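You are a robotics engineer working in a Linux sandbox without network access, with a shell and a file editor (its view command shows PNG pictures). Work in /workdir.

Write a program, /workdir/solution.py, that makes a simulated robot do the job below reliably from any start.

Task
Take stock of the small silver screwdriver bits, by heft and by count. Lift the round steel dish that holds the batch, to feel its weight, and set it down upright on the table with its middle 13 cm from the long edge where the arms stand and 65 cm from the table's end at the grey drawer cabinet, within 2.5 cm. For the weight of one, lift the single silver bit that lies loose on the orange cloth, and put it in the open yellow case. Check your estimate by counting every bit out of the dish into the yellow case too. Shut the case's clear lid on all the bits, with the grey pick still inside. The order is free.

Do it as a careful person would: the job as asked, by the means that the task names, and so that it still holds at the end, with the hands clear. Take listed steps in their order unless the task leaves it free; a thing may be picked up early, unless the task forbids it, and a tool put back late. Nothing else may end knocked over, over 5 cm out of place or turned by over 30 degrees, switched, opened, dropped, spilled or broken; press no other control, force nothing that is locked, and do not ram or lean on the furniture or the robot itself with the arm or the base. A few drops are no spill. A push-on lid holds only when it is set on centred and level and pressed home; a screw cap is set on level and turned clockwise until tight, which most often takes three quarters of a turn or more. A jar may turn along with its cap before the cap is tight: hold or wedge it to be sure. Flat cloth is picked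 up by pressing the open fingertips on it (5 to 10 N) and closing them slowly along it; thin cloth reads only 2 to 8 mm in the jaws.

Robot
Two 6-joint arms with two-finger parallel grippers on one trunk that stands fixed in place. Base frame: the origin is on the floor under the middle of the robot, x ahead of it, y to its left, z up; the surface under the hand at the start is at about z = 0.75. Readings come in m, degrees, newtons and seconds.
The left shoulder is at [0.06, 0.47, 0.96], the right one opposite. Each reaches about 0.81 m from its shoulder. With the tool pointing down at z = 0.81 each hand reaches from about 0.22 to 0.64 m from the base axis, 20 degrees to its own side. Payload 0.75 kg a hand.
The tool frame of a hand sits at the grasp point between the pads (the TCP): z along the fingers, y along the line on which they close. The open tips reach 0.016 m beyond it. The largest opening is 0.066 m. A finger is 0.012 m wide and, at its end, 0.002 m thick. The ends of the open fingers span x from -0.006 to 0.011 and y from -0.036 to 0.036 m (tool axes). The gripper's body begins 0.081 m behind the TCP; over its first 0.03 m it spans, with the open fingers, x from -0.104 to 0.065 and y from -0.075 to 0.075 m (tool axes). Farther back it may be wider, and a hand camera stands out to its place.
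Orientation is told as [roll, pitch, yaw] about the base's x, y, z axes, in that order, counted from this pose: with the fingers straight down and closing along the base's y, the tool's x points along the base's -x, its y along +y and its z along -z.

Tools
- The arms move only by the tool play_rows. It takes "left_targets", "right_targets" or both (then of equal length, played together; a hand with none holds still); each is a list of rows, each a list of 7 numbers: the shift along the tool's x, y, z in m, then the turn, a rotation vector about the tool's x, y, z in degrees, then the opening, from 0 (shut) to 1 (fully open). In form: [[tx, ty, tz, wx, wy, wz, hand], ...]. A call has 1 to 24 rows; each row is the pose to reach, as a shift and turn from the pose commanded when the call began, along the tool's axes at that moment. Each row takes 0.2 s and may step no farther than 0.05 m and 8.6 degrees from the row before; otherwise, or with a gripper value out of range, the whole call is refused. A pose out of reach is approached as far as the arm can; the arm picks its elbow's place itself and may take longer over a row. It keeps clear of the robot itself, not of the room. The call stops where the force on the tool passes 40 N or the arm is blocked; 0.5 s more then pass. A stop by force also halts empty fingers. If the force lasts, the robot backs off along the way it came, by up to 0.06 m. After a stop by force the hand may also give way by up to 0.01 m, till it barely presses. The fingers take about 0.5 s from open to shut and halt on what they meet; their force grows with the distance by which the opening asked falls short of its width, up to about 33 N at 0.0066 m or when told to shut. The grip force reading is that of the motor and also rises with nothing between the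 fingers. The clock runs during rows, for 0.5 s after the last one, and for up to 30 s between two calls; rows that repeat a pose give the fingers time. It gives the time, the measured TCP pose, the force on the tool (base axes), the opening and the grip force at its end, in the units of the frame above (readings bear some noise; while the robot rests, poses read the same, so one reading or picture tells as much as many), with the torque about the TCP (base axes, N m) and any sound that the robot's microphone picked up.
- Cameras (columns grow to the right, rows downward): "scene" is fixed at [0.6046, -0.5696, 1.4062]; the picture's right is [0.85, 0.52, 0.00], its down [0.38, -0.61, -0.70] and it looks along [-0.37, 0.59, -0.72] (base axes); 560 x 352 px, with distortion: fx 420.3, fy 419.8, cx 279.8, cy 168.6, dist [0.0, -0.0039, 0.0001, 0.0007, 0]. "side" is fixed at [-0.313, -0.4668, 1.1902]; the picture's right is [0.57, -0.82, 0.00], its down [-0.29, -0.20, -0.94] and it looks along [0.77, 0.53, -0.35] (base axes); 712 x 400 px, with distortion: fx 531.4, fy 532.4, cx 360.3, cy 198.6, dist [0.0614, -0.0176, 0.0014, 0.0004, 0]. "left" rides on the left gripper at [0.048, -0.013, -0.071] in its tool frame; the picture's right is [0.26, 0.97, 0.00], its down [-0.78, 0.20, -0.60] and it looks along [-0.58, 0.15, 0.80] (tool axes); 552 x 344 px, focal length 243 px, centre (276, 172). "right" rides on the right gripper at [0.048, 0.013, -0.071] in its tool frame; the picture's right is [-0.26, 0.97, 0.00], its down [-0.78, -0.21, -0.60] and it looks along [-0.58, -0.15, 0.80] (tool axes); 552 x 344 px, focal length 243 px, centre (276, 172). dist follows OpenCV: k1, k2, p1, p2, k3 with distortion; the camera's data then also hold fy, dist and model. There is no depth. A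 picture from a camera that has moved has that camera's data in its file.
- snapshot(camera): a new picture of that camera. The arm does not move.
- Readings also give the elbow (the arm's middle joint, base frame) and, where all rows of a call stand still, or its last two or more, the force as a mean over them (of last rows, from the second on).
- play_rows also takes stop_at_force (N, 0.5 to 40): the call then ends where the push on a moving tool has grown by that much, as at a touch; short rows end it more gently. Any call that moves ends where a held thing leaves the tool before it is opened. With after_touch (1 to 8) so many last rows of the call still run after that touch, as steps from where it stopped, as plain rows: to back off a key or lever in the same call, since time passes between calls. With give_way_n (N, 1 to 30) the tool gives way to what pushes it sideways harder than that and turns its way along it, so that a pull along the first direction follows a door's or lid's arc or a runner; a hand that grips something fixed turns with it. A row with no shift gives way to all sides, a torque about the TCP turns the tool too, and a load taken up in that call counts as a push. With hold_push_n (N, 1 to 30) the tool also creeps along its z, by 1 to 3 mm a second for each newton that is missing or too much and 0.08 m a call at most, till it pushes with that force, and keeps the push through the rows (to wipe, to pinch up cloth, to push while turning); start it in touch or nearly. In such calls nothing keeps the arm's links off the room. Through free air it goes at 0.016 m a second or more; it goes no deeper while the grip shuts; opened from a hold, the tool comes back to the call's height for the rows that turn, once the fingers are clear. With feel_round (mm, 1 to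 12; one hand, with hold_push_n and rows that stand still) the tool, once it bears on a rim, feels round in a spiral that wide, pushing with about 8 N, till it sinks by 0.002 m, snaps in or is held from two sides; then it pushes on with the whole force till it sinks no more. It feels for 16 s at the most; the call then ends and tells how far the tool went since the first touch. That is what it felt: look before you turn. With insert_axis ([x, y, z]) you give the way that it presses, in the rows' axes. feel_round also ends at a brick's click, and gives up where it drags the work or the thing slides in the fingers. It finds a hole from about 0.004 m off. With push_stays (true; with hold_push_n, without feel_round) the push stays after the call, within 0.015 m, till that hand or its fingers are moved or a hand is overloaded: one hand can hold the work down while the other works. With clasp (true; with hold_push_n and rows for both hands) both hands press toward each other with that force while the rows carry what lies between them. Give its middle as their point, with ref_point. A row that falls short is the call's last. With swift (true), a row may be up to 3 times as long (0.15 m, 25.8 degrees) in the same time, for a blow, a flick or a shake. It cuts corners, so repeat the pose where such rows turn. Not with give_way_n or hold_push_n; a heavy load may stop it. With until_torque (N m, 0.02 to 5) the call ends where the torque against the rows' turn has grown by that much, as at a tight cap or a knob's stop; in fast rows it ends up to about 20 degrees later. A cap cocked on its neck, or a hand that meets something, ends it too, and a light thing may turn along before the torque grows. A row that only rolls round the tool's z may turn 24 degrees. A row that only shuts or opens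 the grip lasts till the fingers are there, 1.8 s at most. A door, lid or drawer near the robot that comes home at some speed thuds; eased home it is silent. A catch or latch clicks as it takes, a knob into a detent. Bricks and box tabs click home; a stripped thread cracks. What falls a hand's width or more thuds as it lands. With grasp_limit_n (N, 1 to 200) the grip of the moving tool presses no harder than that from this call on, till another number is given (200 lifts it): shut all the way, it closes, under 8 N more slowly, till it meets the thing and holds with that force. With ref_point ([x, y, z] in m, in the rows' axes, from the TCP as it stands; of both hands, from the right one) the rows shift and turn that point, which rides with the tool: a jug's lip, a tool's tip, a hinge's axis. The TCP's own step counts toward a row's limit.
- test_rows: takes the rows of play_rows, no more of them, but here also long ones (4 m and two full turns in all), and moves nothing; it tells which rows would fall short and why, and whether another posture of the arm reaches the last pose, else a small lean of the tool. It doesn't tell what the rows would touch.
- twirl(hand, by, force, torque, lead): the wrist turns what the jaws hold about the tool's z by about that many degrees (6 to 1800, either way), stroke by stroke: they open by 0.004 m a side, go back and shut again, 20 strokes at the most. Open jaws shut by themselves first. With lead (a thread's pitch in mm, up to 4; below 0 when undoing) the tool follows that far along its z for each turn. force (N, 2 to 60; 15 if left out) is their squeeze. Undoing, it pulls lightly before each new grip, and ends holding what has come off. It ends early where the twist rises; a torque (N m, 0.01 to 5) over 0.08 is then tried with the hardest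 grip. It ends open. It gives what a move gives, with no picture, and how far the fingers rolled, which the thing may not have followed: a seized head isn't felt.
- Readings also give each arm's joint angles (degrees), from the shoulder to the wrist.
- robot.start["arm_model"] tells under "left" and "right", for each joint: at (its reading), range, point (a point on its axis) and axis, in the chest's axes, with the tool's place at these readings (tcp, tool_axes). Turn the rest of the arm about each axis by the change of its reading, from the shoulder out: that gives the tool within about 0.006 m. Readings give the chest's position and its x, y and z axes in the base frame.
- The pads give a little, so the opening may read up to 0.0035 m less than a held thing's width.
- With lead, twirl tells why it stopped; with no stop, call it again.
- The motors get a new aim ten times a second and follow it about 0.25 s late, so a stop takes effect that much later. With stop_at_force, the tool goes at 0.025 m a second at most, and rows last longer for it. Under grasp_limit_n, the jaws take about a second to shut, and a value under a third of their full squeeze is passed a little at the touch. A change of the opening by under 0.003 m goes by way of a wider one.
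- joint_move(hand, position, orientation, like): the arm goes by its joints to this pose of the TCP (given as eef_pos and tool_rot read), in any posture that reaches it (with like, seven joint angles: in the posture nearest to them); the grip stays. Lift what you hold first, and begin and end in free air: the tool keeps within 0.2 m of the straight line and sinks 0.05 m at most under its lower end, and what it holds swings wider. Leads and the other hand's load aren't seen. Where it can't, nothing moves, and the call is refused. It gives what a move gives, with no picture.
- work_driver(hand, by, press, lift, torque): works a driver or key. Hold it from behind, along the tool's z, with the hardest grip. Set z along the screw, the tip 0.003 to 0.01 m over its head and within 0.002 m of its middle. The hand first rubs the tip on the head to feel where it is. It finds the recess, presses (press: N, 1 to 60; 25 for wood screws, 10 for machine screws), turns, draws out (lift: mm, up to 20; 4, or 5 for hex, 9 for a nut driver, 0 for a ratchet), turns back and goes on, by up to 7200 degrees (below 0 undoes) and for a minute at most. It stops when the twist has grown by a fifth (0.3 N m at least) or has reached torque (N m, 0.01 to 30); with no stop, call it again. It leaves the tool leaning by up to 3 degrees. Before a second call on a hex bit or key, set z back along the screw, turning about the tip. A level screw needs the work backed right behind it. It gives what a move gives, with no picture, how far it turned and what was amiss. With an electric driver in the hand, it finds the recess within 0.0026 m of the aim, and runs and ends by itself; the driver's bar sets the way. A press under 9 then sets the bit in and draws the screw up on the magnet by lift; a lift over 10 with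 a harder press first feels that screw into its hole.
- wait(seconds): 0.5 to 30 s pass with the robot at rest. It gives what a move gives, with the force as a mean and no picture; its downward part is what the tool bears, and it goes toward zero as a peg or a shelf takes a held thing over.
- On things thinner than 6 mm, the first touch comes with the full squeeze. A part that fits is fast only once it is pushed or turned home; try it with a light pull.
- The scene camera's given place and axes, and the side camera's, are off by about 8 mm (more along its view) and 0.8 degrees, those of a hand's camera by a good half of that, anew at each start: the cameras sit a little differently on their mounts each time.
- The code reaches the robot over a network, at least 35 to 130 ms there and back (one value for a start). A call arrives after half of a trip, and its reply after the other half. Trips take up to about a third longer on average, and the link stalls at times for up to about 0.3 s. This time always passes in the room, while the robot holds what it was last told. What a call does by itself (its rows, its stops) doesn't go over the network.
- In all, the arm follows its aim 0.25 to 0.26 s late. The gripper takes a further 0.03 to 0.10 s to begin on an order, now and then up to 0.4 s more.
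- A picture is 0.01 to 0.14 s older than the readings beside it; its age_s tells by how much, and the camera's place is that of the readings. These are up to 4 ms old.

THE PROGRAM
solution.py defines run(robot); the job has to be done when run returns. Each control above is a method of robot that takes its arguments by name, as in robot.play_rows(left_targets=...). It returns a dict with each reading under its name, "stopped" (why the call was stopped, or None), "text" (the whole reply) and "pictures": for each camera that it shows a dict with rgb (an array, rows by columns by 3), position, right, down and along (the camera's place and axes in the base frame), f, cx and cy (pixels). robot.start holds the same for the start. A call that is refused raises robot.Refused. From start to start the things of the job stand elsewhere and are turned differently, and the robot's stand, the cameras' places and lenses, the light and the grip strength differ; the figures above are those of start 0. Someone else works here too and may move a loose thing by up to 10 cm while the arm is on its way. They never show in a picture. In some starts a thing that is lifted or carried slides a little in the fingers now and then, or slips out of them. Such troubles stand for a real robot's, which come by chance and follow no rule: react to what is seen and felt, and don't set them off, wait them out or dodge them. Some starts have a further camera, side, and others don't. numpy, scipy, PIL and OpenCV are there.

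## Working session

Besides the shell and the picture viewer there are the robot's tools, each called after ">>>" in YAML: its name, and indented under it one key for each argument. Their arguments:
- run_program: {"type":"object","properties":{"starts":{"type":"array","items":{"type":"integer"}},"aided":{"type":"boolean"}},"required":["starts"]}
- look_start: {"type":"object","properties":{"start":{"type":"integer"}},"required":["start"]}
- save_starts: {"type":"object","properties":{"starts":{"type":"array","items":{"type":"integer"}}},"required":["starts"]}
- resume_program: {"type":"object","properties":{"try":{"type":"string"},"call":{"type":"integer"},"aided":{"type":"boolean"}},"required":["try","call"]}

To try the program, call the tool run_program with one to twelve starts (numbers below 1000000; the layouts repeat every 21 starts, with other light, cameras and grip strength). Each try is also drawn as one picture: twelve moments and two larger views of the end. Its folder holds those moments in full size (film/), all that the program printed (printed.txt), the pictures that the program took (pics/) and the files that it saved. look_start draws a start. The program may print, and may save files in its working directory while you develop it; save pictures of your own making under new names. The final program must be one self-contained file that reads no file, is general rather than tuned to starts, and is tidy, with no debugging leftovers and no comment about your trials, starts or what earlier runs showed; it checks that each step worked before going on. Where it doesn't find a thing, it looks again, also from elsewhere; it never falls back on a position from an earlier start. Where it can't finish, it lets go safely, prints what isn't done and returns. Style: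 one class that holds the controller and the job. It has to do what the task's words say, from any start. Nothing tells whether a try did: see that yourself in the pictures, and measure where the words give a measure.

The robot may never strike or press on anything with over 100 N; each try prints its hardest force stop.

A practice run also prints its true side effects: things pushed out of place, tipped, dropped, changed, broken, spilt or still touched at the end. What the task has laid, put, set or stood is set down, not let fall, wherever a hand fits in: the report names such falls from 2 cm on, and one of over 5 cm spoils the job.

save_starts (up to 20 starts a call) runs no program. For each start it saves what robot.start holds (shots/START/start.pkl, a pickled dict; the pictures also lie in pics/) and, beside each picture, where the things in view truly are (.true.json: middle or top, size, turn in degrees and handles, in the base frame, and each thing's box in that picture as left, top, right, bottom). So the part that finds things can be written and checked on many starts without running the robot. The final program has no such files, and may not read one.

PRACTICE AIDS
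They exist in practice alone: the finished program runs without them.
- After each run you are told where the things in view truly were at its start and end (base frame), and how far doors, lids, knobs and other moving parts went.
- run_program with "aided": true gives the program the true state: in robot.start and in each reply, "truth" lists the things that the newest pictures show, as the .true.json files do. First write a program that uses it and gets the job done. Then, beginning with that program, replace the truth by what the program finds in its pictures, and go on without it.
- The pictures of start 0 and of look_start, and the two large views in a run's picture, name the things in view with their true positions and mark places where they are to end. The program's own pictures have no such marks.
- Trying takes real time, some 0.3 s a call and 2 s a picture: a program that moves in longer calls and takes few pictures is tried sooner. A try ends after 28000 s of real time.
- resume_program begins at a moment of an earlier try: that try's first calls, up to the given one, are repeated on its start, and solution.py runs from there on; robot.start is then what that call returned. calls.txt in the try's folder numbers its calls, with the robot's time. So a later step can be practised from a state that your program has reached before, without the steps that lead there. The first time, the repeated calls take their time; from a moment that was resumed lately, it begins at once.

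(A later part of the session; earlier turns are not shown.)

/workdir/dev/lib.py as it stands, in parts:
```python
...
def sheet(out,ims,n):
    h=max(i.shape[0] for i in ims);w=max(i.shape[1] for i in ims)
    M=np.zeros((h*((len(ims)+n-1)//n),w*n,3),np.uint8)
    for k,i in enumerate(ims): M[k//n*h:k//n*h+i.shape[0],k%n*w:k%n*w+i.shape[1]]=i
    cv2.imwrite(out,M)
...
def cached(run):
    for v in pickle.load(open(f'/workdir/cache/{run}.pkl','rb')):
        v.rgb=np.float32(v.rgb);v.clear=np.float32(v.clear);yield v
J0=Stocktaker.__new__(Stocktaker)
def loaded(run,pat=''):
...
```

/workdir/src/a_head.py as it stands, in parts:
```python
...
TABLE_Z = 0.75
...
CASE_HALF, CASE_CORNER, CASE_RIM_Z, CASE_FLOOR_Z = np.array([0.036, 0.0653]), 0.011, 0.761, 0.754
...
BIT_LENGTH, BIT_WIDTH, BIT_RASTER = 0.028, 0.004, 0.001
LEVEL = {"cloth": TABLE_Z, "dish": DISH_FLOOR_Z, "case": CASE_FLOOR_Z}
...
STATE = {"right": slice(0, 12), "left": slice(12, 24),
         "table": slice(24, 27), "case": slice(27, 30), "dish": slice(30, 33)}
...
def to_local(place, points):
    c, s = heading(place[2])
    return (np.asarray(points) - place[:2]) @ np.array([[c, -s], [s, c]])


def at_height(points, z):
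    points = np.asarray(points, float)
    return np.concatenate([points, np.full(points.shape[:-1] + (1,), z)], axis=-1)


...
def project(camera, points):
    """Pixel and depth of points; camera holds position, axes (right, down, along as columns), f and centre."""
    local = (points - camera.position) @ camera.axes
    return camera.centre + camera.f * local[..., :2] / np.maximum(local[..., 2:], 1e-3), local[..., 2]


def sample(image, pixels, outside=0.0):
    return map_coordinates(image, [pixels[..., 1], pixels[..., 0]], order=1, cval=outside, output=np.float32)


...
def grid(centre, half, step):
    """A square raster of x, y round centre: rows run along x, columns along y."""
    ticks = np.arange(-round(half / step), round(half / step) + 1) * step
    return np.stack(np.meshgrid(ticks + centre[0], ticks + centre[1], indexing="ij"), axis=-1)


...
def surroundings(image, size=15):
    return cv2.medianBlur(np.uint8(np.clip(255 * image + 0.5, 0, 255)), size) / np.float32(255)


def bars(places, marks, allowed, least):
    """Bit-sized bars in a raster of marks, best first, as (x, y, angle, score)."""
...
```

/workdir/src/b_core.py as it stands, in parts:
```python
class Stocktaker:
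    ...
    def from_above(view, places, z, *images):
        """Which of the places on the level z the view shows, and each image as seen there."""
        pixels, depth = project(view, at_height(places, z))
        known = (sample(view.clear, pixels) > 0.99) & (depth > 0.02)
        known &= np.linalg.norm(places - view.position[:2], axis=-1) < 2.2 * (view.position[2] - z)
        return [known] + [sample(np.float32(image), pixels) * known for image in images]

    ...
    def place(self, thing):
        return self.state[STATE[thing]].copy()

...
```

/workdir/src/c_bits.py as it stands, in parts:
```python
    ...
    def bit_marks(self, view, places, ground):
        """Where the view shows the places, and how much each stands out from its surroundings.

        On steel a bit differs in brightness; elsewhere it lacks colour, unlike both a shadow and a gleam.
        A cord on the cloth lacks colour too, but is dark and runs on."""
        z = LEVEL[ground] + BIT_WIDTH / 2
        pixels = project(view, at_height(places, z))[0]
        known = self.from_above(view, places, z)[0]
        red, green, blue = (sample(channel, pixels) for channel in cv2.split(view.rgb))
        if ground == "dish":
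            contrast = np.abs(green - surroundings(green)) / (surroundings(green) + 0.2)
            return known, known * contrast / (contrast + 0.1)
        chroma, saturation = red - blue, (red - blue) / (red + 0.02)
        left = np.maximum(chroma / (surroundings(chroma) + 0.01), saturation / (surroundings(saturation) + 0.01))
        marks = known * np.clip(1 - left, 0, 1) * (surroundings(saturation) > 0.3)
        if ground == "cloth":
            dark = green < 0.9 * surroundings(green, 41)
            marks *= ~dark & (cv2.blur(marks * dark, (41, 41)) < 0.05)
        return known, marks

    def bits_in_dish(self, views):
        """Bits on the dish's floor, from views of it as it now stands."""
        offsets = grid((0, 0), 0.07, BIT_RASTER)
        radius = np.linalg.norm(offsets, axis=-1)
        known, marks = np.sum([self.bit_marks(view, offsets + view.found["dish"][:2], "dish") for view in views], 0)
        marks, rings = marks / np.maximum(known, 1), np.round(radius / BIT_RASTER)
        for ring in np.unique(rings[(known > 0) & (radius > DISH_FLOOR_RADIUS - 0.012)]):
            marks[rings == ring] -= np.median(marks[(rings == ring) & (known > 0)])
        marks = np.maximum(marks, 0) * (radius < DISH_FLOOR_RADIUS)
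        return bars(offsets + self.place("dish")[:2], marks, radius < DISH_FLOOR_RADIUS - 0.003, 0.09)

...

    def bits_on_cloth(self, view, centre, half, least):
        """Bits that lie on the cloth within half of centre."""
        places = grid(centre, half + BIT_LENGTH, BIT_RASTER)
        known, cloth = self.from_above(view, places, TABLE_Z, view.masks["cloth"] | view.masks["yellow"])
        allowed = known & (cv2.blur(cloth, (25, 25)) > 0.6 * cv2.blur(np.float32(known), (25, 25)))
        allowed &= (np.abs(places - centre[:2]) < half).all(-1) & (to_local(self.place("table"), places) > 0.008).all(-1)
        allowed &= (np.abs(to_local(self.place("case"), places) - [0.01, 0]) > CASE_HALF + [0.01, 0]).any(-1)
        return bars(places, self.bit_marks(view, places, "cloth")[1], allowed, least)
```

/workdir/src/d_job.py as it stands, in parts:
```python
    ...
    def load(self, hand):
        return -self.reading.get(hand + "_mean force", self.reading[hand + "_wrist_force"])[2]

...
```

```bash
cd /workdir && ls; ls runs 2>/dev/null | tail; cat dev/lib.py; cat dev/pics.py; cat dev/cord.py; cat dev/casev.py
```

```text
cache
dev
mk.sh
pics
runs
shots
solution.py
src
start0
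view
007_start1
007_start8
008_start0
008_start1
009_start0
010_start0
010_start1
010_start8
011_start0
011_start14
import sys,time,pickle,glob,numpy as np,cv2
from types import SimpleNamespace
np.set_printoptions(suppress=True,linewidth=200,precision=2,formatter={'float':lambda v:'%6.1f'%v})
src=''.join(open(f).read() for f in sorted(glob.glob('/workdir/src/*.py')));exec(compile(src,'core','exec'))
def snaps(run):
    """start, and (index, tag, hand, last reading, reply) for each snapshot"""
    L=pickle.load(open(f'/workdir/runs/{run}/log.pkl','rb'))
    if isinstance(L[0],dict): return L[0],[(i,r['tag'],r['tag'][:-1],r,r) for i,r in enumerate(L) if 'taken' in r]
    out=[];last=L[0][2]
    for i,(n,kw,r,tag) in enumerate(L):
        if n=='snapshot': out.append((i,tag,kw['camera'],last,r))
        elif 'left_eef_pos' in r: last=r
    return L[0][2],out
def views(run):
    start,S=snaps(run);J=Stocktaker(SimpleNamespace(start=start));done=set()
    for i,tag,h,last,r in S:
        J.reading=last;J.take_readings(h);v=J.make_view(h,r['pictures'][h]);v.tag=tag;v.index=i;v.truth=r.get('truth');v.run=run
        if h not in done: J.find_fingers([J.make_view(h,start['pictures'][h]),v]);done.add(h)
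        yield J,v
def sheet(out,ims,n):
    h=max(i.shape[0] for i in ims);w=max(i.shape[1] for i in ims)
    M=np.zeros((h*((len(ims)+n-1)//n),w*n,3),np.uint8)
    for k,i in enumerate(ims): M[k//n*h:k//n*h+i.shape[0],k%n*w:k%n*w+i.shape[1]]=i
    cv2.imwrite(out,M)
def bgr(v): return (np.clip(v.rgb[:,:,::-1],0,1)*255).astype(np.uint8).copy()
def overlay(J,v):
    im=bgr(v)
    cs,_=cv2.findContours(np.uint8(v.clear),cv2.RETR_LIST,cv2.CHAIN_APPROX_NONE);cv2.drawContours(im,cs,-1,(255,0,255),1)
    for t in('table','case','dish'):
        p,n,z=outline(t);u,d=project(v,at_height(to_world(J.place(t),p),z))
        for a in u[(d>0.02)&(np.abs(u).max(1)<2000)]:cv2.circle(im,tuple(np.round(a).astype(int).tolist()),1,(0,255,0) if t in v.found or t=='table' else (255,128,0),-1)
    cv2.putText(im,f'{v.run[:3]}_{v.run[9:]} {v.index} {v.tag}',(3,14),0,0.5,(0,255,255),1)
    return im
def cached(run):
    for v in pickle.load(open(f'/workdir/cache/{run}.pkl','rb')):
        v.rgb=np.float32(v.rgb);v.clear=np.float32(v.clear);yield v
J0=Stocktaker.__new__(Stocktaker)
def loaded(run,pat=''):
    import re
    L=pickle.load(open(f'/workdir/runs/{run}/log.pkl','rb'));J=Stocktaker(SimpleNamespace(start=L[0][2]))
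    for d in pickle.load(open(f'/workdir/runs/{run}/views.pkl','rb')):
        if L[d['index']][0]!='snapshot' or not re.search(pat,d['tag']+f"#{d['index']}#"): continue
        v=SimpleNamespace(**d);r=L[v.index][2];v.run=run;v.truth=r.get('truth')
        J.arms[v.hand].mount,J.arms[v.hand].mount_error=v.mount,v.mount_error
        v.rgb=cv2.GaussianBlur(r['pictures'][v.hand]['rgb'].astype(np.float32)/255,(0,0),0.6)
        v.clear=J.clear_of_fingers(v);v.masks=J.colours(v)
        for t,p in v.all.items(): J.state[STATE[t]]=p
        yield J,v
# usage: pics.py out ncols scale run:tagpattern ...   (contact sheet of logged pictures)
import sys,pickle,cv2,numpy as np,re
out,n,sc=sys.argv[1],int(sys.argv[2]),float(sys.argv[3]);ims=[]
for a in sys.argv[4:]:
    run,pat=a.split(':');L=pickle.load(open(f'runs/{run}/log.pkl','rb'))
    for i,(name,kw,r,tag) in enumerate(L):
        if name=='snapshot' and re.search(pat,f'{tag}#{i}#'):
            im=list(r['pictures'].values())[0]['rgb'][:,:,::-1].copy();im=cv2.resize(im,None,fx=sc,fy=sc,interpolation=cv2.INTER_AREA if sc<1 else cv2.INTER_CUBIC)
            cv2.putText(im,f'{run[4:]} {i} {tag}',(3,14),0,0.5,(0,255,0),1);ims.append(im)
h=max(i.shape[0] for i in ims);w=max(i.shape[1] for i in ims)
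M=np.zeros((h*((len(ims)+n-1)//n),w*n,3),np.uint8)
for k,i in enumerate(ims): M[k//n*h:k//n*h+i.shape[0],k%n*w:k%n*w+i.shape[1]]=i
cv2.imwrite(out,M)
exec(open('dev/lib.py').read())
T=[];F=[]
def feats(J,v,b):
    pl=grid(b,0.02,0.001);px=project(v,at_height(pl,0.752))[0];r,g,bl=(sample(c,px) for c in cv2.split(v.rgb))
    m=(np.abs(to_local(b,pl))<[0.011,0.0012]).all(-1);o=np.abs(to_local(b,pl))[...,1]>0.005
    return [b[3],np.median(bl[m])/np.median(r[o]),np.median(g[m])/np.median(g[o]),np.median(bl[m]),np.linalg.norm(v.position-[*b[:2],.752])]
def do(J,v):
    c=J.place('case');B=[np.array(t['centre'][:2]) for t in v.truth if t['name']=='driver bit' and t['centre'][2]<0.754]
    for b in J.bits_on_cloth(v,np.array([0.39,v.position[1]]),0.2):
        (T if any(np.linalg.norm(b[:2]-x)<0.02 for x in B) else F).append(feats(J,v,b)+list(b[:2]-c[:2]))
for run in ('008_start0','008_start1'):
    for J,v in loaded(run):
        if v.index<60 and 'case' in J.__dict__.get('x',['case']) and v.index>14: do(J,v)
for f in sorted(glob.glob('cache/*.pkl')):
    for k,v in enumerate(cached(f[6:-4])):
        if 'case' in v.found and k%2==0:
            J0.state=np.zeros(33)
            for t,p in v.all.items(): J0.state[STATE[t]]=p
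            J0.state[24:27]=0.18,-0.6,0
            do(J0,v)
T=np.array(T);F=np.array(F)
for n,A in(('true',T),('false',F)):
    print(n,len(A))
    for k,nm in enumerate(('score','b/R','g/G','blue','dist')):print('  ',nm,np.percentile(A[:,k],[0,5,25,50,75,95,100])*100)
if len(F):print(F[np.argsort(-F[:,0])[:10]]*100)
exec(open('dev/lib.py').read())
# rectified case views of the last count
ims=[]
for run in sys.argv[1:]:
    vs=[(J,v) for J,v in loaded(run,'ferry/inspect')][-3:];J=vs[0][0]
    for J,v in vs:
        if 'case' not in v.found: continue
        pl=to_world(v.found['case'],grid((0,-0.02),0.05,0.0004))
        k,*c=J.from_above(v,pl,0.756,*cv2.split(v.rgb))
        im=np.uint8(np.clip(np.dstack(c[::-1]),0,1)*255)[::-1,::-1].copy();cv2.putText(im,run[4:],(3,14),0,.5,(0,255,0),1);ims.append(im)
    off=grid((0,-0.02),0.05,0.001);k,m=np.sum([J.bit_marks(v,to_world(v.found['case'],off),'case') for _,v in vs if 'case' in v.found],0)
    ims.append(cv2.resize(np.uint8(255*np.dstack([m/np.maximum(k,1)]*3))[::-1,::-1],(251,251),interpolation=cv2.INTER_NEAREST))
sheet('view/a.png',ims,4)
```

```bash
cd /workdir && grep -n -E "BITS|line_up|TAKE|STOP|SLIP" runs/010_start1/out.txt | cut -c1-260 | head -50
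```

```text
23:   BITS stow_loose_bit/fetch_from_cloth [(307.0, 71.0, 90, 0.5)] T [[316.0, 70.0, 752.0], [396.0, -135.0, 766.0], [366.0, -165.0, 766.0]]
24:21 stow_loose_bit/fetch_from_cloth/ferry/pick/line_up/hover/travel l t 40.4 to [307.0, 71.0, 790.0] [-90.0, 0.0, 0.0] err [0.5, -0.8, 0.2] gap 0.0659 Fz 4.9 
25:22 stow_loose_bit/fetch_from_cloth/ferry/pick/line_up/hover l LOOK  case [390.3, 36.5] -0.4 T[399.0, 40.0] {'case': (True, 66, 66, False)} 
26:   BITS stow_loose_bit/fetch_from_cloth/ferry/pick/line_up [] T [[316.0, 70.0, 752.0], [396.0, -135.0, 766.0], [366.0, -165.0, 766.0]]
29:   BITS stow_loose_bit/fetch_from_cloth [] T [[316.0, 70.0, 752.0], [396.0, -135.0, 766.0], [366.0, -165.0, 766.0]]
32:   BITS stow_loose_bit/fetch_from_cloth [] T [[316.0, 70.0, 752.0], [396.0, -135.0, 766.0], [366.0, -165.0, 766.0]]
35:   BITS stow_loose_bit/fetch_from_cloth [(307.0, 69.0, 90, 0.33)] T [[316.0, 70.0, 752.0], [396.0, -135.0, 766.0], [366.0, -165.0, 766.0]]
36:29 stow_loose_bit/fetch_from_cloth/ferry/pick/line_up/hover/travel l t 56.4 to [307.0, 69.0, 790.0] [-90.0, 0.0, 0.0] err [-4.4, 2.7, -3.4] gap 0.0659 Fz 5.6 
37:30 stow_loose_bit/fetch_from_cloth/ferry/pick/line_up/hover l LOOK  case [390.5, 36.6] -0.3 T[399.0, 40.0] {'case': (False, 62, 63, False)} 
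38:   BITS stow_loose_bit/fetch_from_cloth/ferry/pick/line_up [] T [[316.0, 70.0, 752.0], [396.0, -135.0, 766.0], [366.0, -165.0, 766.0]]
41:   BITS stow_loose_bit/fetch_from_cloth [(307.0, 71.0, 90, 0.33)] T [[316.0, 70.0, 752.0], [396.0, -135.0, 766.0], [366.0, -165.0, 766.0]]
42:33 stow_loose_bit/fetch_from_cloth/ferry/pick/line_up/hover/travel l t 65.4 to [307.0, 71.0, 790.0] [-90.0, 0.0, 0.0] err [2.5, -1.0, 1.2] gap 0.0659 Fz 5.2 
43:34 stow_loose_bit/fetch_from_cloth/ferry/pick/line_up/hover l LOOK  case [390.5, 36.5] -0.3 T[399.0, 40.0] {'case': (True, 69, 69, False)} 
44:   BITS stow_loose_bit/fetch_from_cloth/ferry/pick/line_up [] T [[316.0, 70.0, 752.0], [396.0, -135.0, 766.0], [366.0, -165.0, 766.0]]
47:   BITS stow_loose_bit/fetch_from_cloth [] T [[316.0, 70.0, 752.0], [396.0, -135.0, 766.0], [366.0, -165.0, 766.0]]
50:   BITS stow_loose_bit/fetch_from_cloth [(307.0, 69.0, 90, 0.27), (344.0, 109.0, 98, 0.23)] T [[316.0, 70.0, 752.0], [396.0, -135.0, 766.0], [366.0, -165.0, 766.0]]
51:39 stow_loose_bit/fetch_from_cloth/ferry/pick/line_up/hover/travel l t 77.7 to [307.0, 69.0, 790.0] [-90.0, 0.0, 0.0] err [0.2, -3.5, 5.8] gap 0.0659 Fz 6.4 
52:40 stow_loose_bit/fetch_from_cloth/ferry/pick/line_up/hover l LOOK  case [390.5, 36.5] -0.3 T[399.0, 40.0] {'case': (True, 68, 68, False)} 
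53:   BITS stow_loose_bit/fetch_from_cloth/ferry/pick/line_up [] T [[316.0, 70.0, 752.0], [396.0, -135.0, 766.0], [366.0, -165.0, 766.0]]
54:41 stow_loose_bit/fetch_from_cloth/ferry/pick/line_up/hover/travel l t 80.5 to [344.0, 109.0, 790.0] [-82.0, 0.0, 0.0] err [0.8, 0.6, -1.2] gap 0.0659 Fz 5.7 
55:42 stow_loose_bit/fetch_from_cloth/ferry/pick/line_up/hover l LOOK  case [390.4, 36.7] -0.4 T[399.0, 40.0] {'case': (True, 66, 66, False)} 
56:   BITS stow_loose_bit/fetch_from_cloth/ferry/pick/line_up [] T [[316.0, 70.0, 752.0], [396.0, -135.0, 766.0], [366.0, -165.0, 766.0]]
59:   BITS stow_loose_bit/fetch_from_cloth [] T [[316.0, 70.0, 752.0], [396.0, -135.0, 766.0], [366.0, -165.0, 766.0]]
62:   BITS stow_loose_bit/fetch_from_cloth [(461.0, 24.0, 120, 0.28)] T [[316.0, 70.0, 752.0], [396.0, -135.0, 766.0], [366.0, -165.0, 766.0]]
65:   BITS stow_loose_bit/fetch_from_cloth [(307.0, 72.0, 90, 0.34)] T [[316.0, 70.0, 752.0], [396.0, -135.0, 766.0], [366.0, -165.0, 766.0]]
66:49 stow_loose_bit/fetch_from_cloth/ferry/pick/line_up/hover/travel l t 98.4 to [307.0, 72.0, 790.0] [-90.0, 0.0, 0.0] err [1.3, -1.1, 1.2] gap 0.0659 Fz 4.7 
67:50 stow_loose_bit/fetch_from_cloth/ferry/pick/line_up/hover l LOOK  case [390.1, 37.3] -0.2 T[399.0, 40.0] {'case': (True, 66, 66, False)} 
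68:   BITS stow_loose_bit/fetch_from_cloth/ferry/pick/line_up [] T [[316.0, 70.0, 752.0], [396.0, -135.0, 766.0], [366.0, -165.0, 766.0]]
71:   BITS stow_loose_bit/fetch_from_cloth [(313.0, 190.0, 112, 0.22), (338.0, 217.0, 82, 0.19)] T [[316.0, 70.0, 752.0], [396.0, -135.0, 766.0], [366.0, -165.0, 766.0]]
72:53 stow_loose_bit/fetch_from_cloth/ferry/pick/line_up/hover/travel l t 105.1 to [313.0, 190.0, 790.0] [-68.0, 0.0, 0.0] err [-0.6, -2.8, 0.3] gap 0.0659 Fz 6.9 
73:54 stow_loose_bit/fetch_from_cloth/ferry/pick/line_up/hover l LOOK  case [390.1, 38.1] -0.3 T[399.0, 40.0] {'case': (True, 51, 53, False)} 
74:   BITS stow_loose_bit/fetch_from_cloth/ferry/pick/line_up [] T [[316.0, 70.0, 752.0], [396.0, -135.0, 766.0], [366.0, -165.0, 766.0]]
75:55 stow_loose_bit/fetch_from_cloth/ferry/pick/line_up/hover/travel l t 108.1 to [338.0, 217.0, 790.0] [-98.0, 0.0, 0.0] err [1.0, -0.1, -0.5] gap 0.0659 Fz 5.9 
76:56 stow_loose_bit/fetch_from_cloth/ferry/pick/line_up/hover l LOOK  case [389.9, 38.0] -0.2 T[399.0, 40.0] {'case': (True, 29, 39, False)} 
77:   BITS stow_loose_bit/fetch_from_cloth/ferry/pick/line_up [] T [[316.0, 70.0, 752.0], [396.0, -135.0, 766.0], [366.0, -165.0, 766.0]]
80:   BITS stow_loose_bit/fetch_from_cloth [] T [[316.0, 70.0, 752.0], [396.0, -135.0, 766.0], [366.0, -165.0, 766.0]]
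83:   BITS stow_loose_bit/fetch_from_cloth [(306.0, 71.0, 90, 0.47)] T [[316.0, 70.0, 752.0], [396.0, -135.0, 766.0], [366.0, -165.0, 766.0]]
84:61 stow_loose_bit/fetch_from_cloth/ferry/pick/line_up/hover/travel l t 121.5 to [306.0, 71.0, 790.0] [-90.0, 0.0, 0.0] err [2.7, -2.4, 4.1] gap 0.0659 Fz 5.7 
85:62 stow_loose_bit/fetch_from_cloth/ferry/pick/line_up/hover l LOOK  case [389.9, 37.6] -0.2 T[399.0, 40.0] {'case': (True, 69, 69, False)} 
86:   BITS stow_loose_bit/fetch_from_cloth/ferry/pick/line_up [(331.0, 103.0, 60, 0.18)] T [[316.0, 70.0, 752.0], [396.0, -135.0, 766.0], [366.0, -165.0, 766.0]]
87:63 stow_loose_bit/fetch_from_cloth/ferry/pick/line_up/hover/travel l t 124.8 to [331.0, 103.0, 790.0] [-120.0, 0.0, 0.0] err [0.4, 1.0, -0.3] gap 0.0659 Fz 5.7 
88:64 stow_loose_bit/fetch_from_cloth/ferry/pick/line_up/hover l LOOK  case [389.8, 37.1] -0.2 T[399.0, 40.0] {'case': (False, 61, 61, False)} 
89:   BITS stow_loose_bit/fetch_from_cloth/ferry/pick/line_up [(306.0, 69.0, 90, 0.28)] T [[316.0, 70.0, 752.0], [396.0, -135.0, 766.0], [366.0, -165.0, 766.0]]
90:65 stow_loose_bit/fetch_from_cloth/ferry/pick/line_up/hover/travel l t 127.9 to [306.0, 69.0, 790.0] [-90.0, 0.0, 0.0] err [-1.3, 1.0, -0.5] gap 0.0659 Fz 5.4 
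91:66 stow_loose_bit/fetch_from_cloth/ferry/pick/line_up/hover l LOOK  case [389.9, 37.2] -0.2 T[399.0, 40.0] {'case': (True, 65, 65, False)} 
92:   BITS stow_loose_bit/fetch_from_cloth/ferry/pick/line_up [] T [[316.0, 70.0, 752.0], [396.0, -135.0, 766.0], [366.0, -165.0, 766.0]]
95:   BITS stow_loose_bit/fetch_from_cloth [] T [[316.0, 70.0, 752.0], [396.0, -135.0, 766.0], [366.0, -165.0, 766.0]]
98:   BITS stow_loose_bit/fetch_from_cloth [(307.0, 71.0, 90, 0.31)] T [[316.0, 70.0, 752.0], [396.0, -135.0, 766.0], [366.0, -165.0, 766.0]]
101:   BITS stow_loose_bit/fetch_from_cloth [] T [[316.0, 70.0, 752.0], [396.0, -135.0, 766.0], [366.0, -165.0, 766.0]]
104:   BITS stow_loose_bit/fetch_from_cloth [(307.0, 69.0, 90, 0.39)] T [[316.0, 70.0, 752.0], [396.0, -135.0, 766.0], [366.0, -165.0, 766.0]]
```

```bash
cd /workdir && python3 dev/pics.py view/a.png 3 0.9 '010_start1:loose.*hover' '010_start8:loose.*hover' && python3 -c "
import cv2;print(cv2.imread('view/a.png').shape)"
```

```text
(2170, 1491, 3)
```

```bash
cd /workdir && cat > dev/clothv.py <<'E'
exec(open('dev/lib.py').read())
# rectified views round the true loose bit: colour, marks without and with veto
ims=[]
for a in sys.argv[1:]:
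    run,pat=a.split(':')
    for J,v in loaded(run,pat):
        B=[t['centre'] for t in v.truth if t['name']=='driver bit' and t['centre'][2]<0.754]
        if not B: continue
        c=np.array(B[0][:2])+[-0.009,0]
        pl=grid(c,0.04,0.0004);k,*ch=J.from_above(v,pl,0.752,*cv2.split(v.rgb))
        if k[100,100]==0: continue
        im=np.uint8(np.clip(np.dstack(ch[::-1]),0,1)*255)[::-1,::-1].copy();cv2.putText(im,f'{run[4:]} {v.index}',(3,14),0,.5,(0,255,0),1);ims.append(im)
        pl=grid(c,0.07,0.001)
        for g in ('cloth',):
            m=J.bit_marks(v,pl,g)[1][30:-30,30:-30]
            ims.append(cv2.resize(np.uint8(255*np.dstack([m]*3))[::-1,::-1],(201,201),interpolation=cv2.INTER_NEAREST))
sheet('view/a.png',ims[:48],8)
E
python3 dev/clothv.py '010_start1:loose.*#([0-6]?[0-9])#' '010_start8:loose.*hover'
```

```text
(no output)
```

View /workdir/view/a.png

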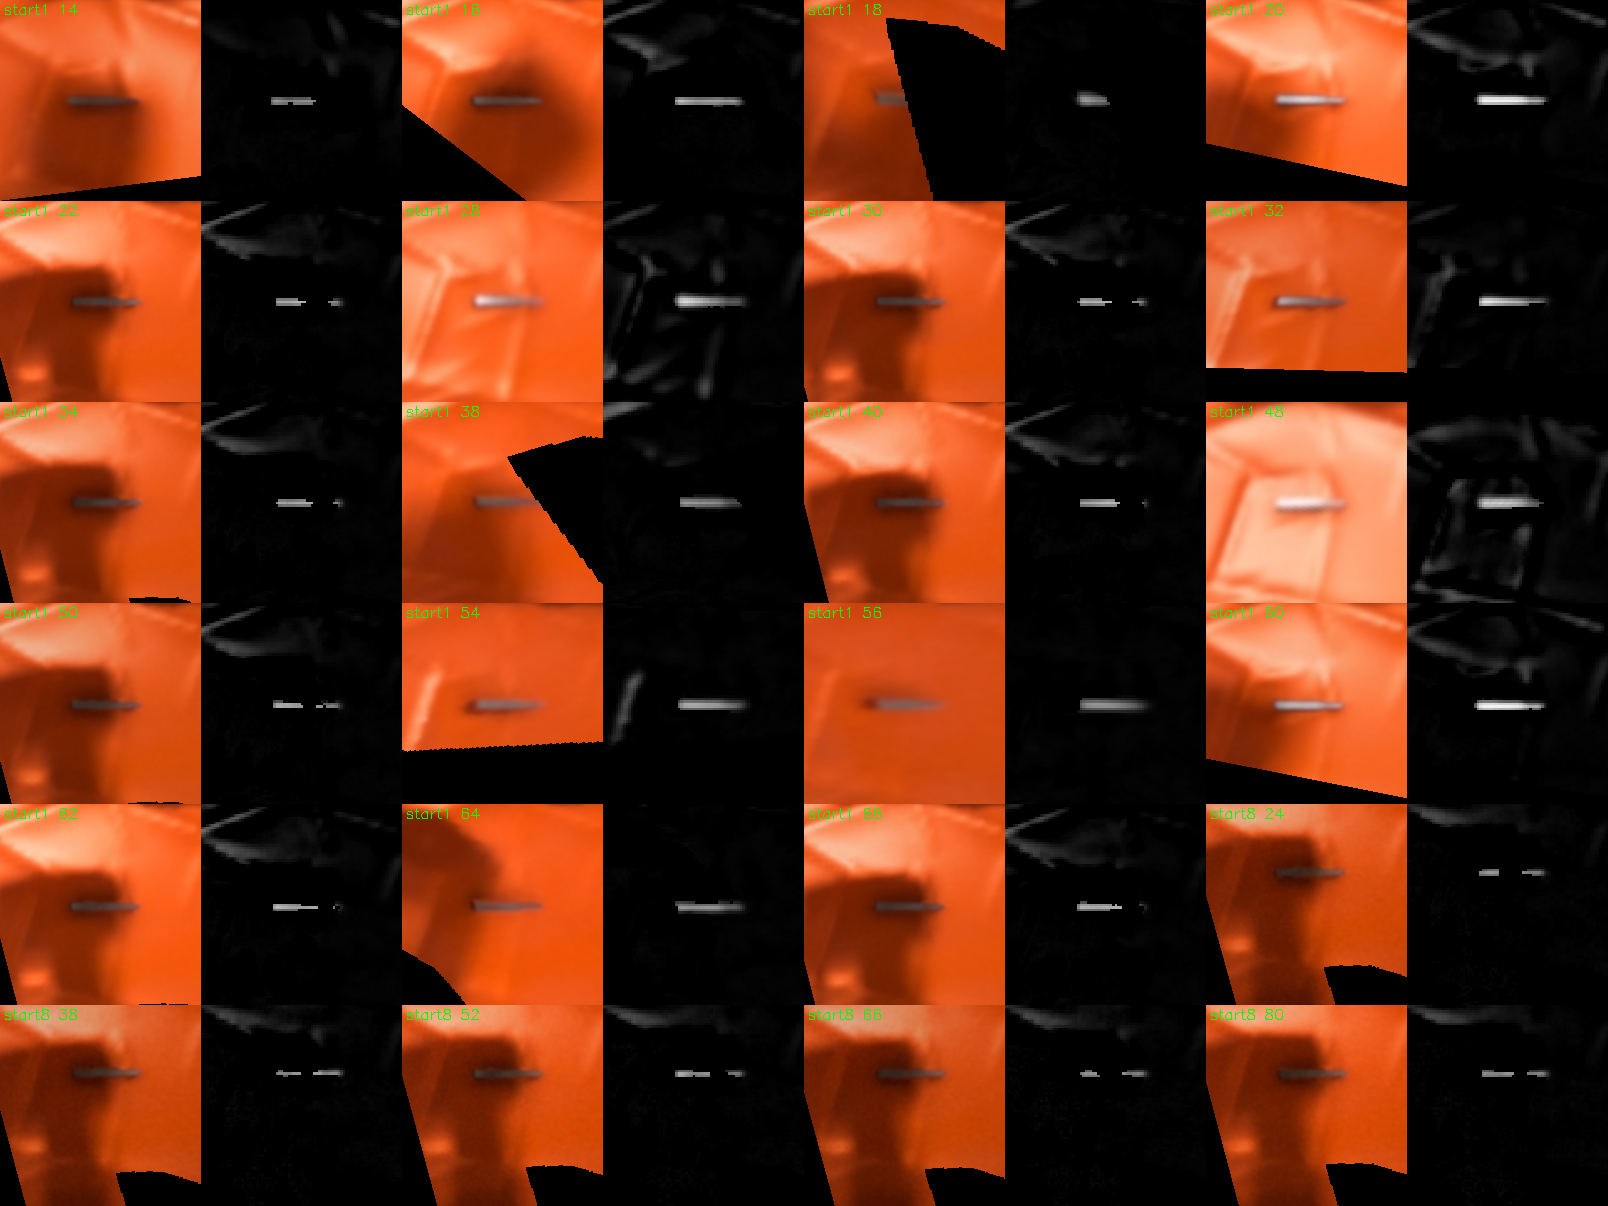

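```bash
cd /workdir && python3 - <<'E'
import re
s=open('src/c_bits.py').read()
a=s.index('        On steel a bit');b=s.index('        z = LEVEL[ground]')
s=s[:a]+'        On steel a bit differs in brightness; elsewhere it lacks colour, unlike both a shadow and a gleam."""\n'+s[b:]
a=s.index('        marks = known * np.clip(1 - left');b=s.index('    def bits_in_dish')
s=s[:a]+'        return known, known * np.clip(1 - left, 0, 1) * (surroundings(saturation) > 0.3)\n\n'+s[b:]
open('src/c_bits.py','w').write(s)
E
cat > dev/cord2.py <<'E'
exec(open('dev/lib.py').read())
import os
T=[];F=[];IM=[]
def feats(J,v,b):
    pl=grid(b,0.045,0.001);px=project(v,at_height(pl,0.752))[0];r,g,bl=(sample(c,px) for c in cv2.split(v.rgb))
    k,m=J.bit_marks(v,pl,'cloth')
    loc=np.abs(to_local(b,pl));own=(loc<[0.018,0.005]).all(-1);core=(loc<[0.011,0.0012]).all(-1)
    near=(np.linalg.norm(pl-b[:2],axis=-1)<0.035)&~own
    sat=(r-bl)/(r+0.02)
    dull=k&(sat<0.45)&(r<0.45)
    return [b[3],np.median(g[core]),np.median(r[core]),np.median(sat[core]),(dull&near).sum()/100,(m*near*(r<0.5)).sum()/100,(k&near).sum()/near.sum(),np.linalg.norm(v.position-[*b[:2],.752])]
def do(J,v):
    c=J.place('case');B=[np.array(t['centre'][:2]) for t in v.truth if t['name']=='driver bit' and t['centre'][2]<0.754]
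    for b in J.bits_on_cloth(v,np.array([0.39,v.position[1]]),0.2,0.17):
        t=any(np.linalg.norm(b[:2]-x)<0.02 for x in B)
        (T if t else F).append(feats(J,v,b)+list(b[:2]-c[:2]))
        if not t:
            pl=grid(b,0.045,0.0006);k,*ch=J.from_above(v,pl,0.752,*cv2.split(v.rgb))
            IM.append(np.uint8(np.clip(np.dstack(ch[::-1]),0,1)*255)[::-1,::-1].copy())
for run in ('008_start0','008_start1','010_start0','010_start1','010_start8'):
    for J,v in loaded(run,'loose'):
        if v.index<130: do(J,v)
for f in sorted(glob.glob('cache/*.pkl')):
    for k,v in enumerate(cached(f[6:-4])):
        if 'case' in v.found and k%2==0:
            J0.state=np.zeros(33)
            for t,p in v.all.items(): J0.state[STATE[t]]=p
            J0.state[24:27]=0.18,-0.6,0
            do(J0,v)
T=np.array(T);F=np.array(F);pickle.dump((T,F,IM),open('cord2.pkl','wb'))
for n,A in(('true',T),('false',F)):
    print(n,len(A))
    for k,nm in enumerate(('score','g','r','sat','dull','darkmarks','known','dist')):print('  ',nm,np.percentile(A[:,k],[0,5,25,50,75,95,100])*100)
E
time python3 dev/cord2.py
```

```text
true 75
   score [  19.7   22.7   31.5   35.6   41.9   51.3   59.4]
   g [  15.9   18.0   21.5   35.7   52.2   83.4   90.7]
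   r [  26.9   28.3   33.0   53.9   72.0   97.1   99.0]
   sat [  11.3   12.9   28.5   37.8   46.3   55.6   62.4]
   dull [   0.0    0.0    0.0    0.0    0.0    0.0    0.0]
   darkmarks [   0.0    0.0    0.0    0.0    1.8    7.2    8.6]
   known [  59.3   74.5   94.0  100.0  100.0  100.0  100.0]
   dist [  12.8   13.1   17.2   20.7   23.4   31.6   40.8]
false 333
   score [  17.0   17.6   19.9   23.4   28.6   38.2   58.3]
   g [   8.7   11.1   15.1   19.9   24.7   67.2   79.9]
   r [  12.0   16.4   22.3   26.7   33.2   96.8  100.0]
   sat [   7.6   17.5   28.4   36.5   43.8   51.3   56.4]
   dull [   0.0    0.0   46.0   74.0  107.0  176.0  647.0]
   darkmarks [   0.0    6.4   35.7   51.3   72.6  102.1  159.1]
   known [  28.3   63.8   76.8   99.7  100.0  100.0  100.0]
   dist [  12.2   16.1   24.6   27.5   31.0   37.3   41.3]
real	1m54.778s
user	2m5.954s
sys	0m11.459s
```

```bash
cd /workdir && python3 - <<'E'
exec(open('dev/lib.py').read())
T,F,IM=pickle.load(open('cord2.pkl','rb'))
keep=(F[:,4]<0.1)&(F[:,5]<0.2)
print(keep.sum());idx=np.where(keep)[0];idx=idx[np.argsort(-F[idx,0])]
print(F[idx][:25]*100)
ims=[]
for i in idx[:40]:
    im=IM[i].copy();cv2.putText(im,'%.2f'%F[i,0],(3,14),0,.5,(0,255,0),1);ims.append(im)
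sheet('view/a.png',ims,10)
print(T[np.argsort(T[:,0])[:8]]*100)
E
```

```text
21
[[  43.1   15.5   19.1   18.1    0.0    3.2   35.5   27.9   14.5   18.4]
 [  35.2   27.9   40.4   40.2    0.0    0.0   86.0   18.0   -8.6    2.4]
 [  28.0   60.0   67.0   25.9    0.0    0.0   74.3   24.6    7.1   -1.4]
 [  27.0   58.4   64.0   24.1    0.0    0.0   77.0   24.5    7.1   -1.4]
 [  24.4   78.7   99.9   40.3    0.0    0.0  100.0   31.6  -12.5   16.8]
 [  23.1   75.3  100.0   40.5    0.0    0.0  100.0   20.8   -4.7    7.2]
 [  22.6   74.1   99.7   44.5    0.0    0.0  100.0   31.4   -5.3   18.9]
 [  21.6   18.2   26.1   37.9    0.0   16.9   69.0   39.1   21.7   15.1]
 [  21.6   69.2   99.4   45.8    0.0    0.0   91.6   22.5   -7.7   15.2]
 [  20.9   14.8   24.2   43.2    0.0   14.0   74.9   39.0   21.6   15.8]
 [  20.6   70.8  100.0   44.0    0.0    0.0  100.0   20.8   -4.8    7.4]
 [  19.1   67.9   99.4   47.0    0.0    0.0  100.0   21.4   -5.2   18.0]
 [  19.1   68.5   96.3   44.1    0.0    0.0   99.3   21.4  -11.6    5.2]
 [  19.1   21.5   38.7   48.9    0.0   11.0   58.9   35.5   18.7   -4.4]
 [  18.9   76.2   99.9   41.6    0.0    0.0  100.0   29.1   -8.6   25.2]
 [  18.2   61.5   97.4   53.5    0.0    0.0   64.0   23.0    3.6   30.0]
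 [  18.1   11.2   20.4   56.4    1.0   15.0   28.3   37.5   23.6   19.9]
 [  18.1   76.1  100.0   38.8    7.0    9.6   76.6   13.1   -5.9    6.5]
 [  17.8   12.9   21.8   50.0    0.0    7.3   51.0   37.2   22.4   19.0]
 [  17.1   62.2   93.4   50.9    0.0    0.0   97.0   22.1  -12.0   12.8]
 [  17.0   79.9   99.8   37.2    0.0    0.0  100.0   31.7   -8.2   17.0]]
[[  19.7   25.0   50.7   62.4    0.0    0.0   97.9   40.8   -8.3    3.3]
 [  20.4   42.9   63.4   30.8    0.0    0.0   59.3   21.1   -8.5    2.4]
 [  20.6   32.6   58.1   55.5    0.0    0.0   99.9   31.4   -8.3    3.5]
 [  22.2   30.9   57.4   57.5    0.0    0.0  100.0   26.9   -8.4    3.1]
 [  23.0   30.8   58.3   55.9    0.0    0.0  100.0   27.0   -8.4    3.1]
 [  24.5   25.1   48.0   61.1    0.0    0.0  100.0   21.4   -8.4    3.3]
 [  26.8   19.4   33.0   51.9    0.0    1.9  100.0   20.1   -8.3    3.4]
 [  27.1   20.3   34.1   53.7    0.0    0.7   60.3   17.6   -8.4    3.2]]
```

View /workdir/view/a.png

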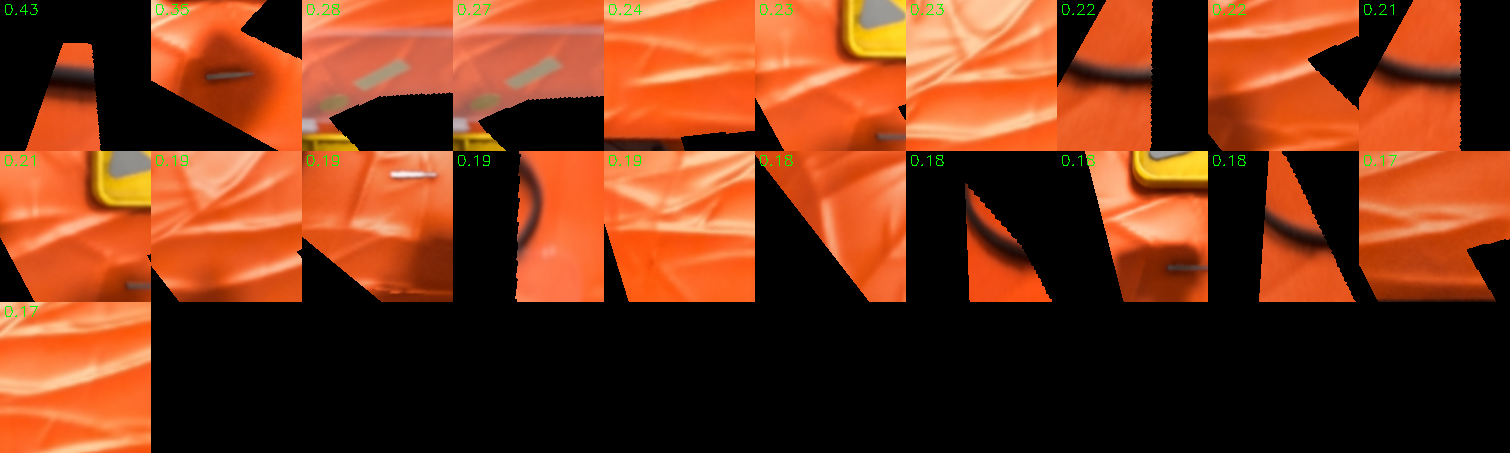

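```bash
cd /workdir && python3 - <<'E'
s=open('src/c_bits.py').read()
a=s.index('    def bits_on_cloth')
s=s[:a]+'''    def bits_on_cloth(self, view, centre, half, least):
        """Bits that lie on the cloth within half of centre. A cord looks like a shaded bit, but runs on."""
        places = grid(centre, half + BIT_LENGTH, BIT_RASTER)
        known, cloth, red, blue = self.from_above(view, places, TABLE_Z, view.masks["cloth"] | view.masks["yellow"],
                                                  view.rgb[..., 0], view.rgb[..., 2])
        allowed = known & (cv2.blur(cloth, (25, 25)) > 0.6 * cv2.blur(np.float32(known), (25, 25)))
        allowed &= (np.abs(places - centre[:2]) < half).all(-1) & (to_local(self.place("table"), places) > 0.008).all(-1)
        allowed &= (np.abs(to_local(self.place("case"), places) - [0.01, 0]) > CASE_HALF + [0.01, 0]).any(-1)
        dark = cv2.connectedComponents(np.uint8((red < 0.45) & (blue >= 0.42 * red)))[1]

        def runs_on(bit):
            apart = np.abs(to_local(bit, places))
            patch = np.isin(dark, dark[(apart < [0.014, 0.004]).all(-1)]) & (dark > 0)
            return (patch & (apart > [0.02, 0.008]).any(-1)).sum() > 10

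        found = bars(places, self.bit_marks(view, places, "cloth")[1], allowed, least)
        return [bit for bit in found if not runs_on(bit)]
'''
open('src/c_bits.py','w').write(s)
E
time python3 dev/cord2.py && python3 - <<'E'
import os;os.chdir('/workdir')
exec(open('dev/lib.py').read())
T,F,IM=pickle.load(open('cord2.pkl','rb'))
idx=np.argsort(-F[:,0]);ims=[]
for i in idx[:30]:
    im=IM[i].copy();cv2.putText(im,'%.2f'%F[i,0],(3,14),0,.5,(0,255,0),1);ims.append(im)
sheet('view/a.png',ims,10)
E
```

```text
true 69
   score [  19.7   23.6   32.5   36.0   42.9   51.3   59.4]
   g [  15.9   17.9   21.4   37.0   54.8   83.8   90.7]
   r [  26.9   28.0   32.0   57.4   74.1   97.2   99.0]
   sat [  11.3   12.9   26.1   37.5   44.2   55.7   62.4]
   dull [   0.0    0.0    0.0    0.0    0.0    0.0    0.0]
   darkmarks [   0.0    0.0    0.0    0.0    2.1    7.2    8.6]
   known [  77.1   81.0   96.9  100.0  100.0  100.0  100.0]
   dist [  12.8   13.1   17.0   20.7   23.8   31.6   40.8]
false 23
   score [  17.0   17.0   18.3   19.4   22.1   27.9   35.2]
   g [  27.9   52.9   67.3   72.3   76.3   78.7   79.9]
   r [  40.4   62.8   96.3   99.8  100.0  100.0  100.0]
   sat [  24.1   26.3   37.2   40.5   44.0   46.9   50.9]
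   dull [   0.0    0.0    0.0    0.0   94.0  182.0  647.0]
   darkmarks [   0.0    0.0    0.0    0.0   60.1  110.2  159.1]
   known [  74.3   76.6   91.2  100.0  100.0  100.0  100.0]
   dist [  13.1   16.4   21.4   24.4   28.3   31.6   31.7]
real	2m25.780s
user	2m38.142s
sys	0m14.904s
```

View /workdir/view/a.png

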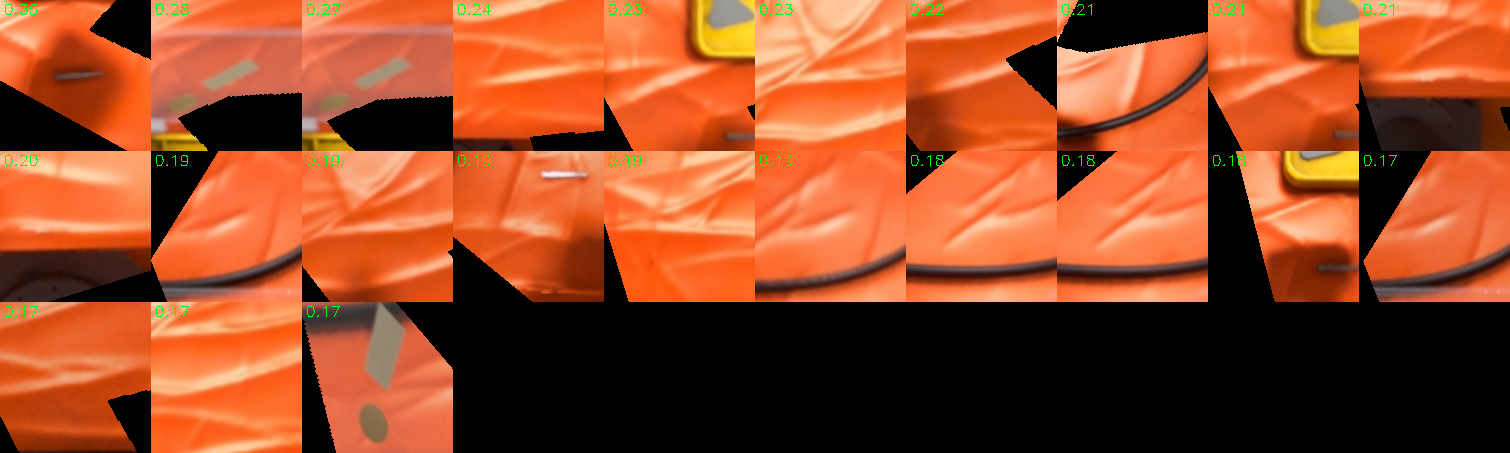

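```bash
cd /workdir && cat dev/exp4.py; head -c 2500 runs/011_start0/out.txt; python3 - <<'E'
import pickle,numpy as np
T,F,IM=pickle.load(open('/workdir/cord2.pkl','rb'))
print(np.sort(T[T[:,7]<0.15,0]).round(2))
E
```

```text
def run(robot):
    import builtins, collections
    f = open('out.txt', 'w'); P = lambda *a: builtins.print(*a, file=f, flush=True)
    J = Stocktaker(robot); J.survey(); h = J.hand_for(J.place('dish')); J.inspect(h, 'case'); J.inspect(h, 'dish')
    rng = np.random.default_rng(1); res = collections.defaultdict(list)
    def bits():
        T = robot.snapshot(camera='scene')['truth']; d = np.array([t for t in T if t['name'] == 'steel parts dish'][0]['centre'][:2])
        return d, [np.r_[t['centre'][:2], np.radians(t['yaw'])] for t in T if t['name'] == 'driver bit' and t['centre'][2] > 0.76]
    d0, B = bits(); off = J.place('dish')[:2] - d0; d = d0
    for k in range(48):
        style, press = ('shut', 'staged', 'soft')[k % 3], (0.0005, -0.0025)[k // 3 % 2]
        if not B: break
        b = min(B, key=lambda b: np.linalg.norm(b[:2] - d))
        J.state[30:32] = d + off
        ac = heading(b[2] + np.pi / 2); lat = rng.uniform(0, 0.003) * np.sign(ac @ (d - b[:2]) + rng.normal(0, 0.01))
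        pose = J.pick_pose(h, np.r_[b[:2] + off + lat * ac, b[2] + rng.normal(0, 0.12)], 'dish')
        J.travel(h, pose + 0.039 * UP, PICK_GAP); J.move(h, pose + 0.009 * UP, speed=0.06); J.move(h, pose + press * UP, speed=0.025, rest=1, free=False)
        z, F = J.pose(h)[2], -J.load(h)
        if style == 'shut': J.grip(h, 0.0)
        elif style == 'staged':
            for o in (0.012, 0.007, 0.002, 0.0): J.grip(h, o)
        else: J.grip(h, 0.0004)
        g, gf = J.gap(h), J.reading[h + '_gripper_force']
        J.grip(h, 0.012); J.move(h, pose + 0.039 * UP, speed=0.08)
        d, B = bits(); mv = min(np.linalg.norm(x[:2] - b[:2]) for x in B) if B else 9
        P(k, style, press, 'z %.4f F %.1f lat %.1f gap %.4f gf %.1f moved %.1f' % (z, F, lat * 1e3, g, gf, mv * 1e3))
        res[style, press].append(g > EMPTY_GAP)
    print({k: f'{sum(v)}/{len(v)}' for k, v in res.items()})
0 shut 0.0005 z 0.7655 F 12.9 lat 1.5 gap 0.0073 gf 0.0 moved 0.0
1 staged 0.0005 z 0.7655 F 13.2 lat 2.8 gap 0.0036 gf 7.9 moved 2.0
2 soft 0.0005 z 0.7655 F 14.3 lat 2.5 gap 0.0030 gf 33.3 moved 3.2
3 shut -0.0025 z 0.7656 F 18.0 lat 0.1 gap 0.0030 gf 32.9 moved 1.0
4 staged -0.0025 z 0.7654 F 18.1 lat 1.0 gap 0.0030 gf 32.3 moved 1.0
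5 soft -0.0025 z 0.7653 F 21.2 lat 1.4 gap 0.0030 gf 33.7 moved 2.0
6 shut 0.0005 z 0.7656 F 12.1 lat 0.6 gap 0.0030 gf 32.4 moved 3.2
7 staged 0.0005 z 0.7655 F 13.2 lat 0.8 gap 0.0040 gf 8.4 moved 2.0
8 soft 0.0005 z 0.7653 F 13.3 lat -2.9 gap 0.0099 gf 0.2 moved 5.1
9 shut -0.0025 z 0.7655 F 15.6 lat 0.8 gap 0.0102 gf 0.0 moved 1.0
10 staged -0.0025 z 0.7654 F 16.9 lat -0.3 gap 0.0036 gf 8.2 moved 1.4
11 soft -0.0025 z 0.7653 F 16.7 lat 1.8 gap 0.0030 gf 33.1 moved 1.0
12 shut 0.0005 z 0.7656 F 11.1 lat -1.6 gap 0.0026 gf 32.9 moved 2.2
13 staged 0.0005 z 0.7656 F 9.6 lat -1.9 gap 0.0030 gf 33.3 moved 2.0
14 soft 0.0005 z 0.7655 F 8.4 lat 0.8 gap 0.0030 gf 32.4 moved 1.0
15 shut -0.0025 z 0.7657 F 19.6 lat 1.5 gap 0.0079 gf 0.4 moved 2.2
16 staged -0.0025 z 0.7655 F 18.9 lat 2.5 gap 0.0030 gf 33.3 moved 1.4
17 soft -0.0025 z 0.7653 F 14.7 lat 0.6 gap 0.0033 gf 33.6 moved 0.0
18 shut 0.0005 z 0.7655 F 11.5 lat -0.2 gap 0.0030 gf 32.7 moved 0.0
19 staged 0.0005 z 0.7655 F 13.2 lat -2.6 gap 0.0026 gf 33.5 moved 2.0
20 soft 0.0005 z 0.7656 F 11.4 lat 0.0 gap 0.0026 gf 33.1 moved 0.0
21 shut -0.0025 z 0.7654 F 19.1 lat 2.5 gap 0.0030 gf 33.3 moved 0.0
22 staged -0.0025 z 0.7654 F 18.2 lat 1.9 gap 0.0030 gf 33.1 moved 3.2
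23 soft -0.0025 z 0.7654 F 18.3 lat 0.5 gap 0.0030 gf 32.9 moved 2.0
24 shut 0.0005 z 0.7654 F 9.8 lat 1.3 gap 0.0030 gf 33.5 moved 1.4
25 staged 0.0005 z 0.7657 F 10.5 lat -2.0 gap 0.0036 gf 7.2 moved 2.0
26 soft 0.0005 z 0.7655 F 9.0 lat -2.7 gap 0.0026 gf 33.0 moved 2.0
27 shut -0.0025 z 0.7652 F 14.8 lat -2.3 gap 0.0026 gf 33.1 moved 4.1
28 staged -0.0025 z 0.7653 F 18.1 lat 0.2 gap 0.0036 gf 8.2 moved 2.0
29 soft -0.0025 z 0.7654 F 17.2 lat 1.1 gap 0.0030 gf 33.2 moved 1.0
30 shut 0.0005 z 0.7654 F 12.6 lat -0.5 gap 0.0030 gf 32.8 moved 1.4
31 staged 0.0005 z 0.7654 F 9.7 lat 0.8 gap 0.0040 gf 6.0 moved 2.0
32 soft 0.0005 z 0.7656 F 9.7 lat -1.9 gap 0.0030 gf 33.2 moved 1.0
33 shut -0.0025 z 0.7654 F 19.0 lat -2.0 gap 0.0026 gf 33.1 moved 3.6
34 staged -0.0025 z 0.7653 F 21.0 lat 1.9 gap 0.0036 gf 6.9 moved 3.0
35 soft -0.0025 z 0.7654 F 18.4 lat -1.6 gap 0.0030 gf 33.0 moved 1.4
36 shut 0.0005 z 0.7655 [0.29 0.29 0.29 0.29 0.3  0.31 0.32 0.32 0.33 0.33 0.33 0.34 0.34 0.35
 0.38 0.44]
```

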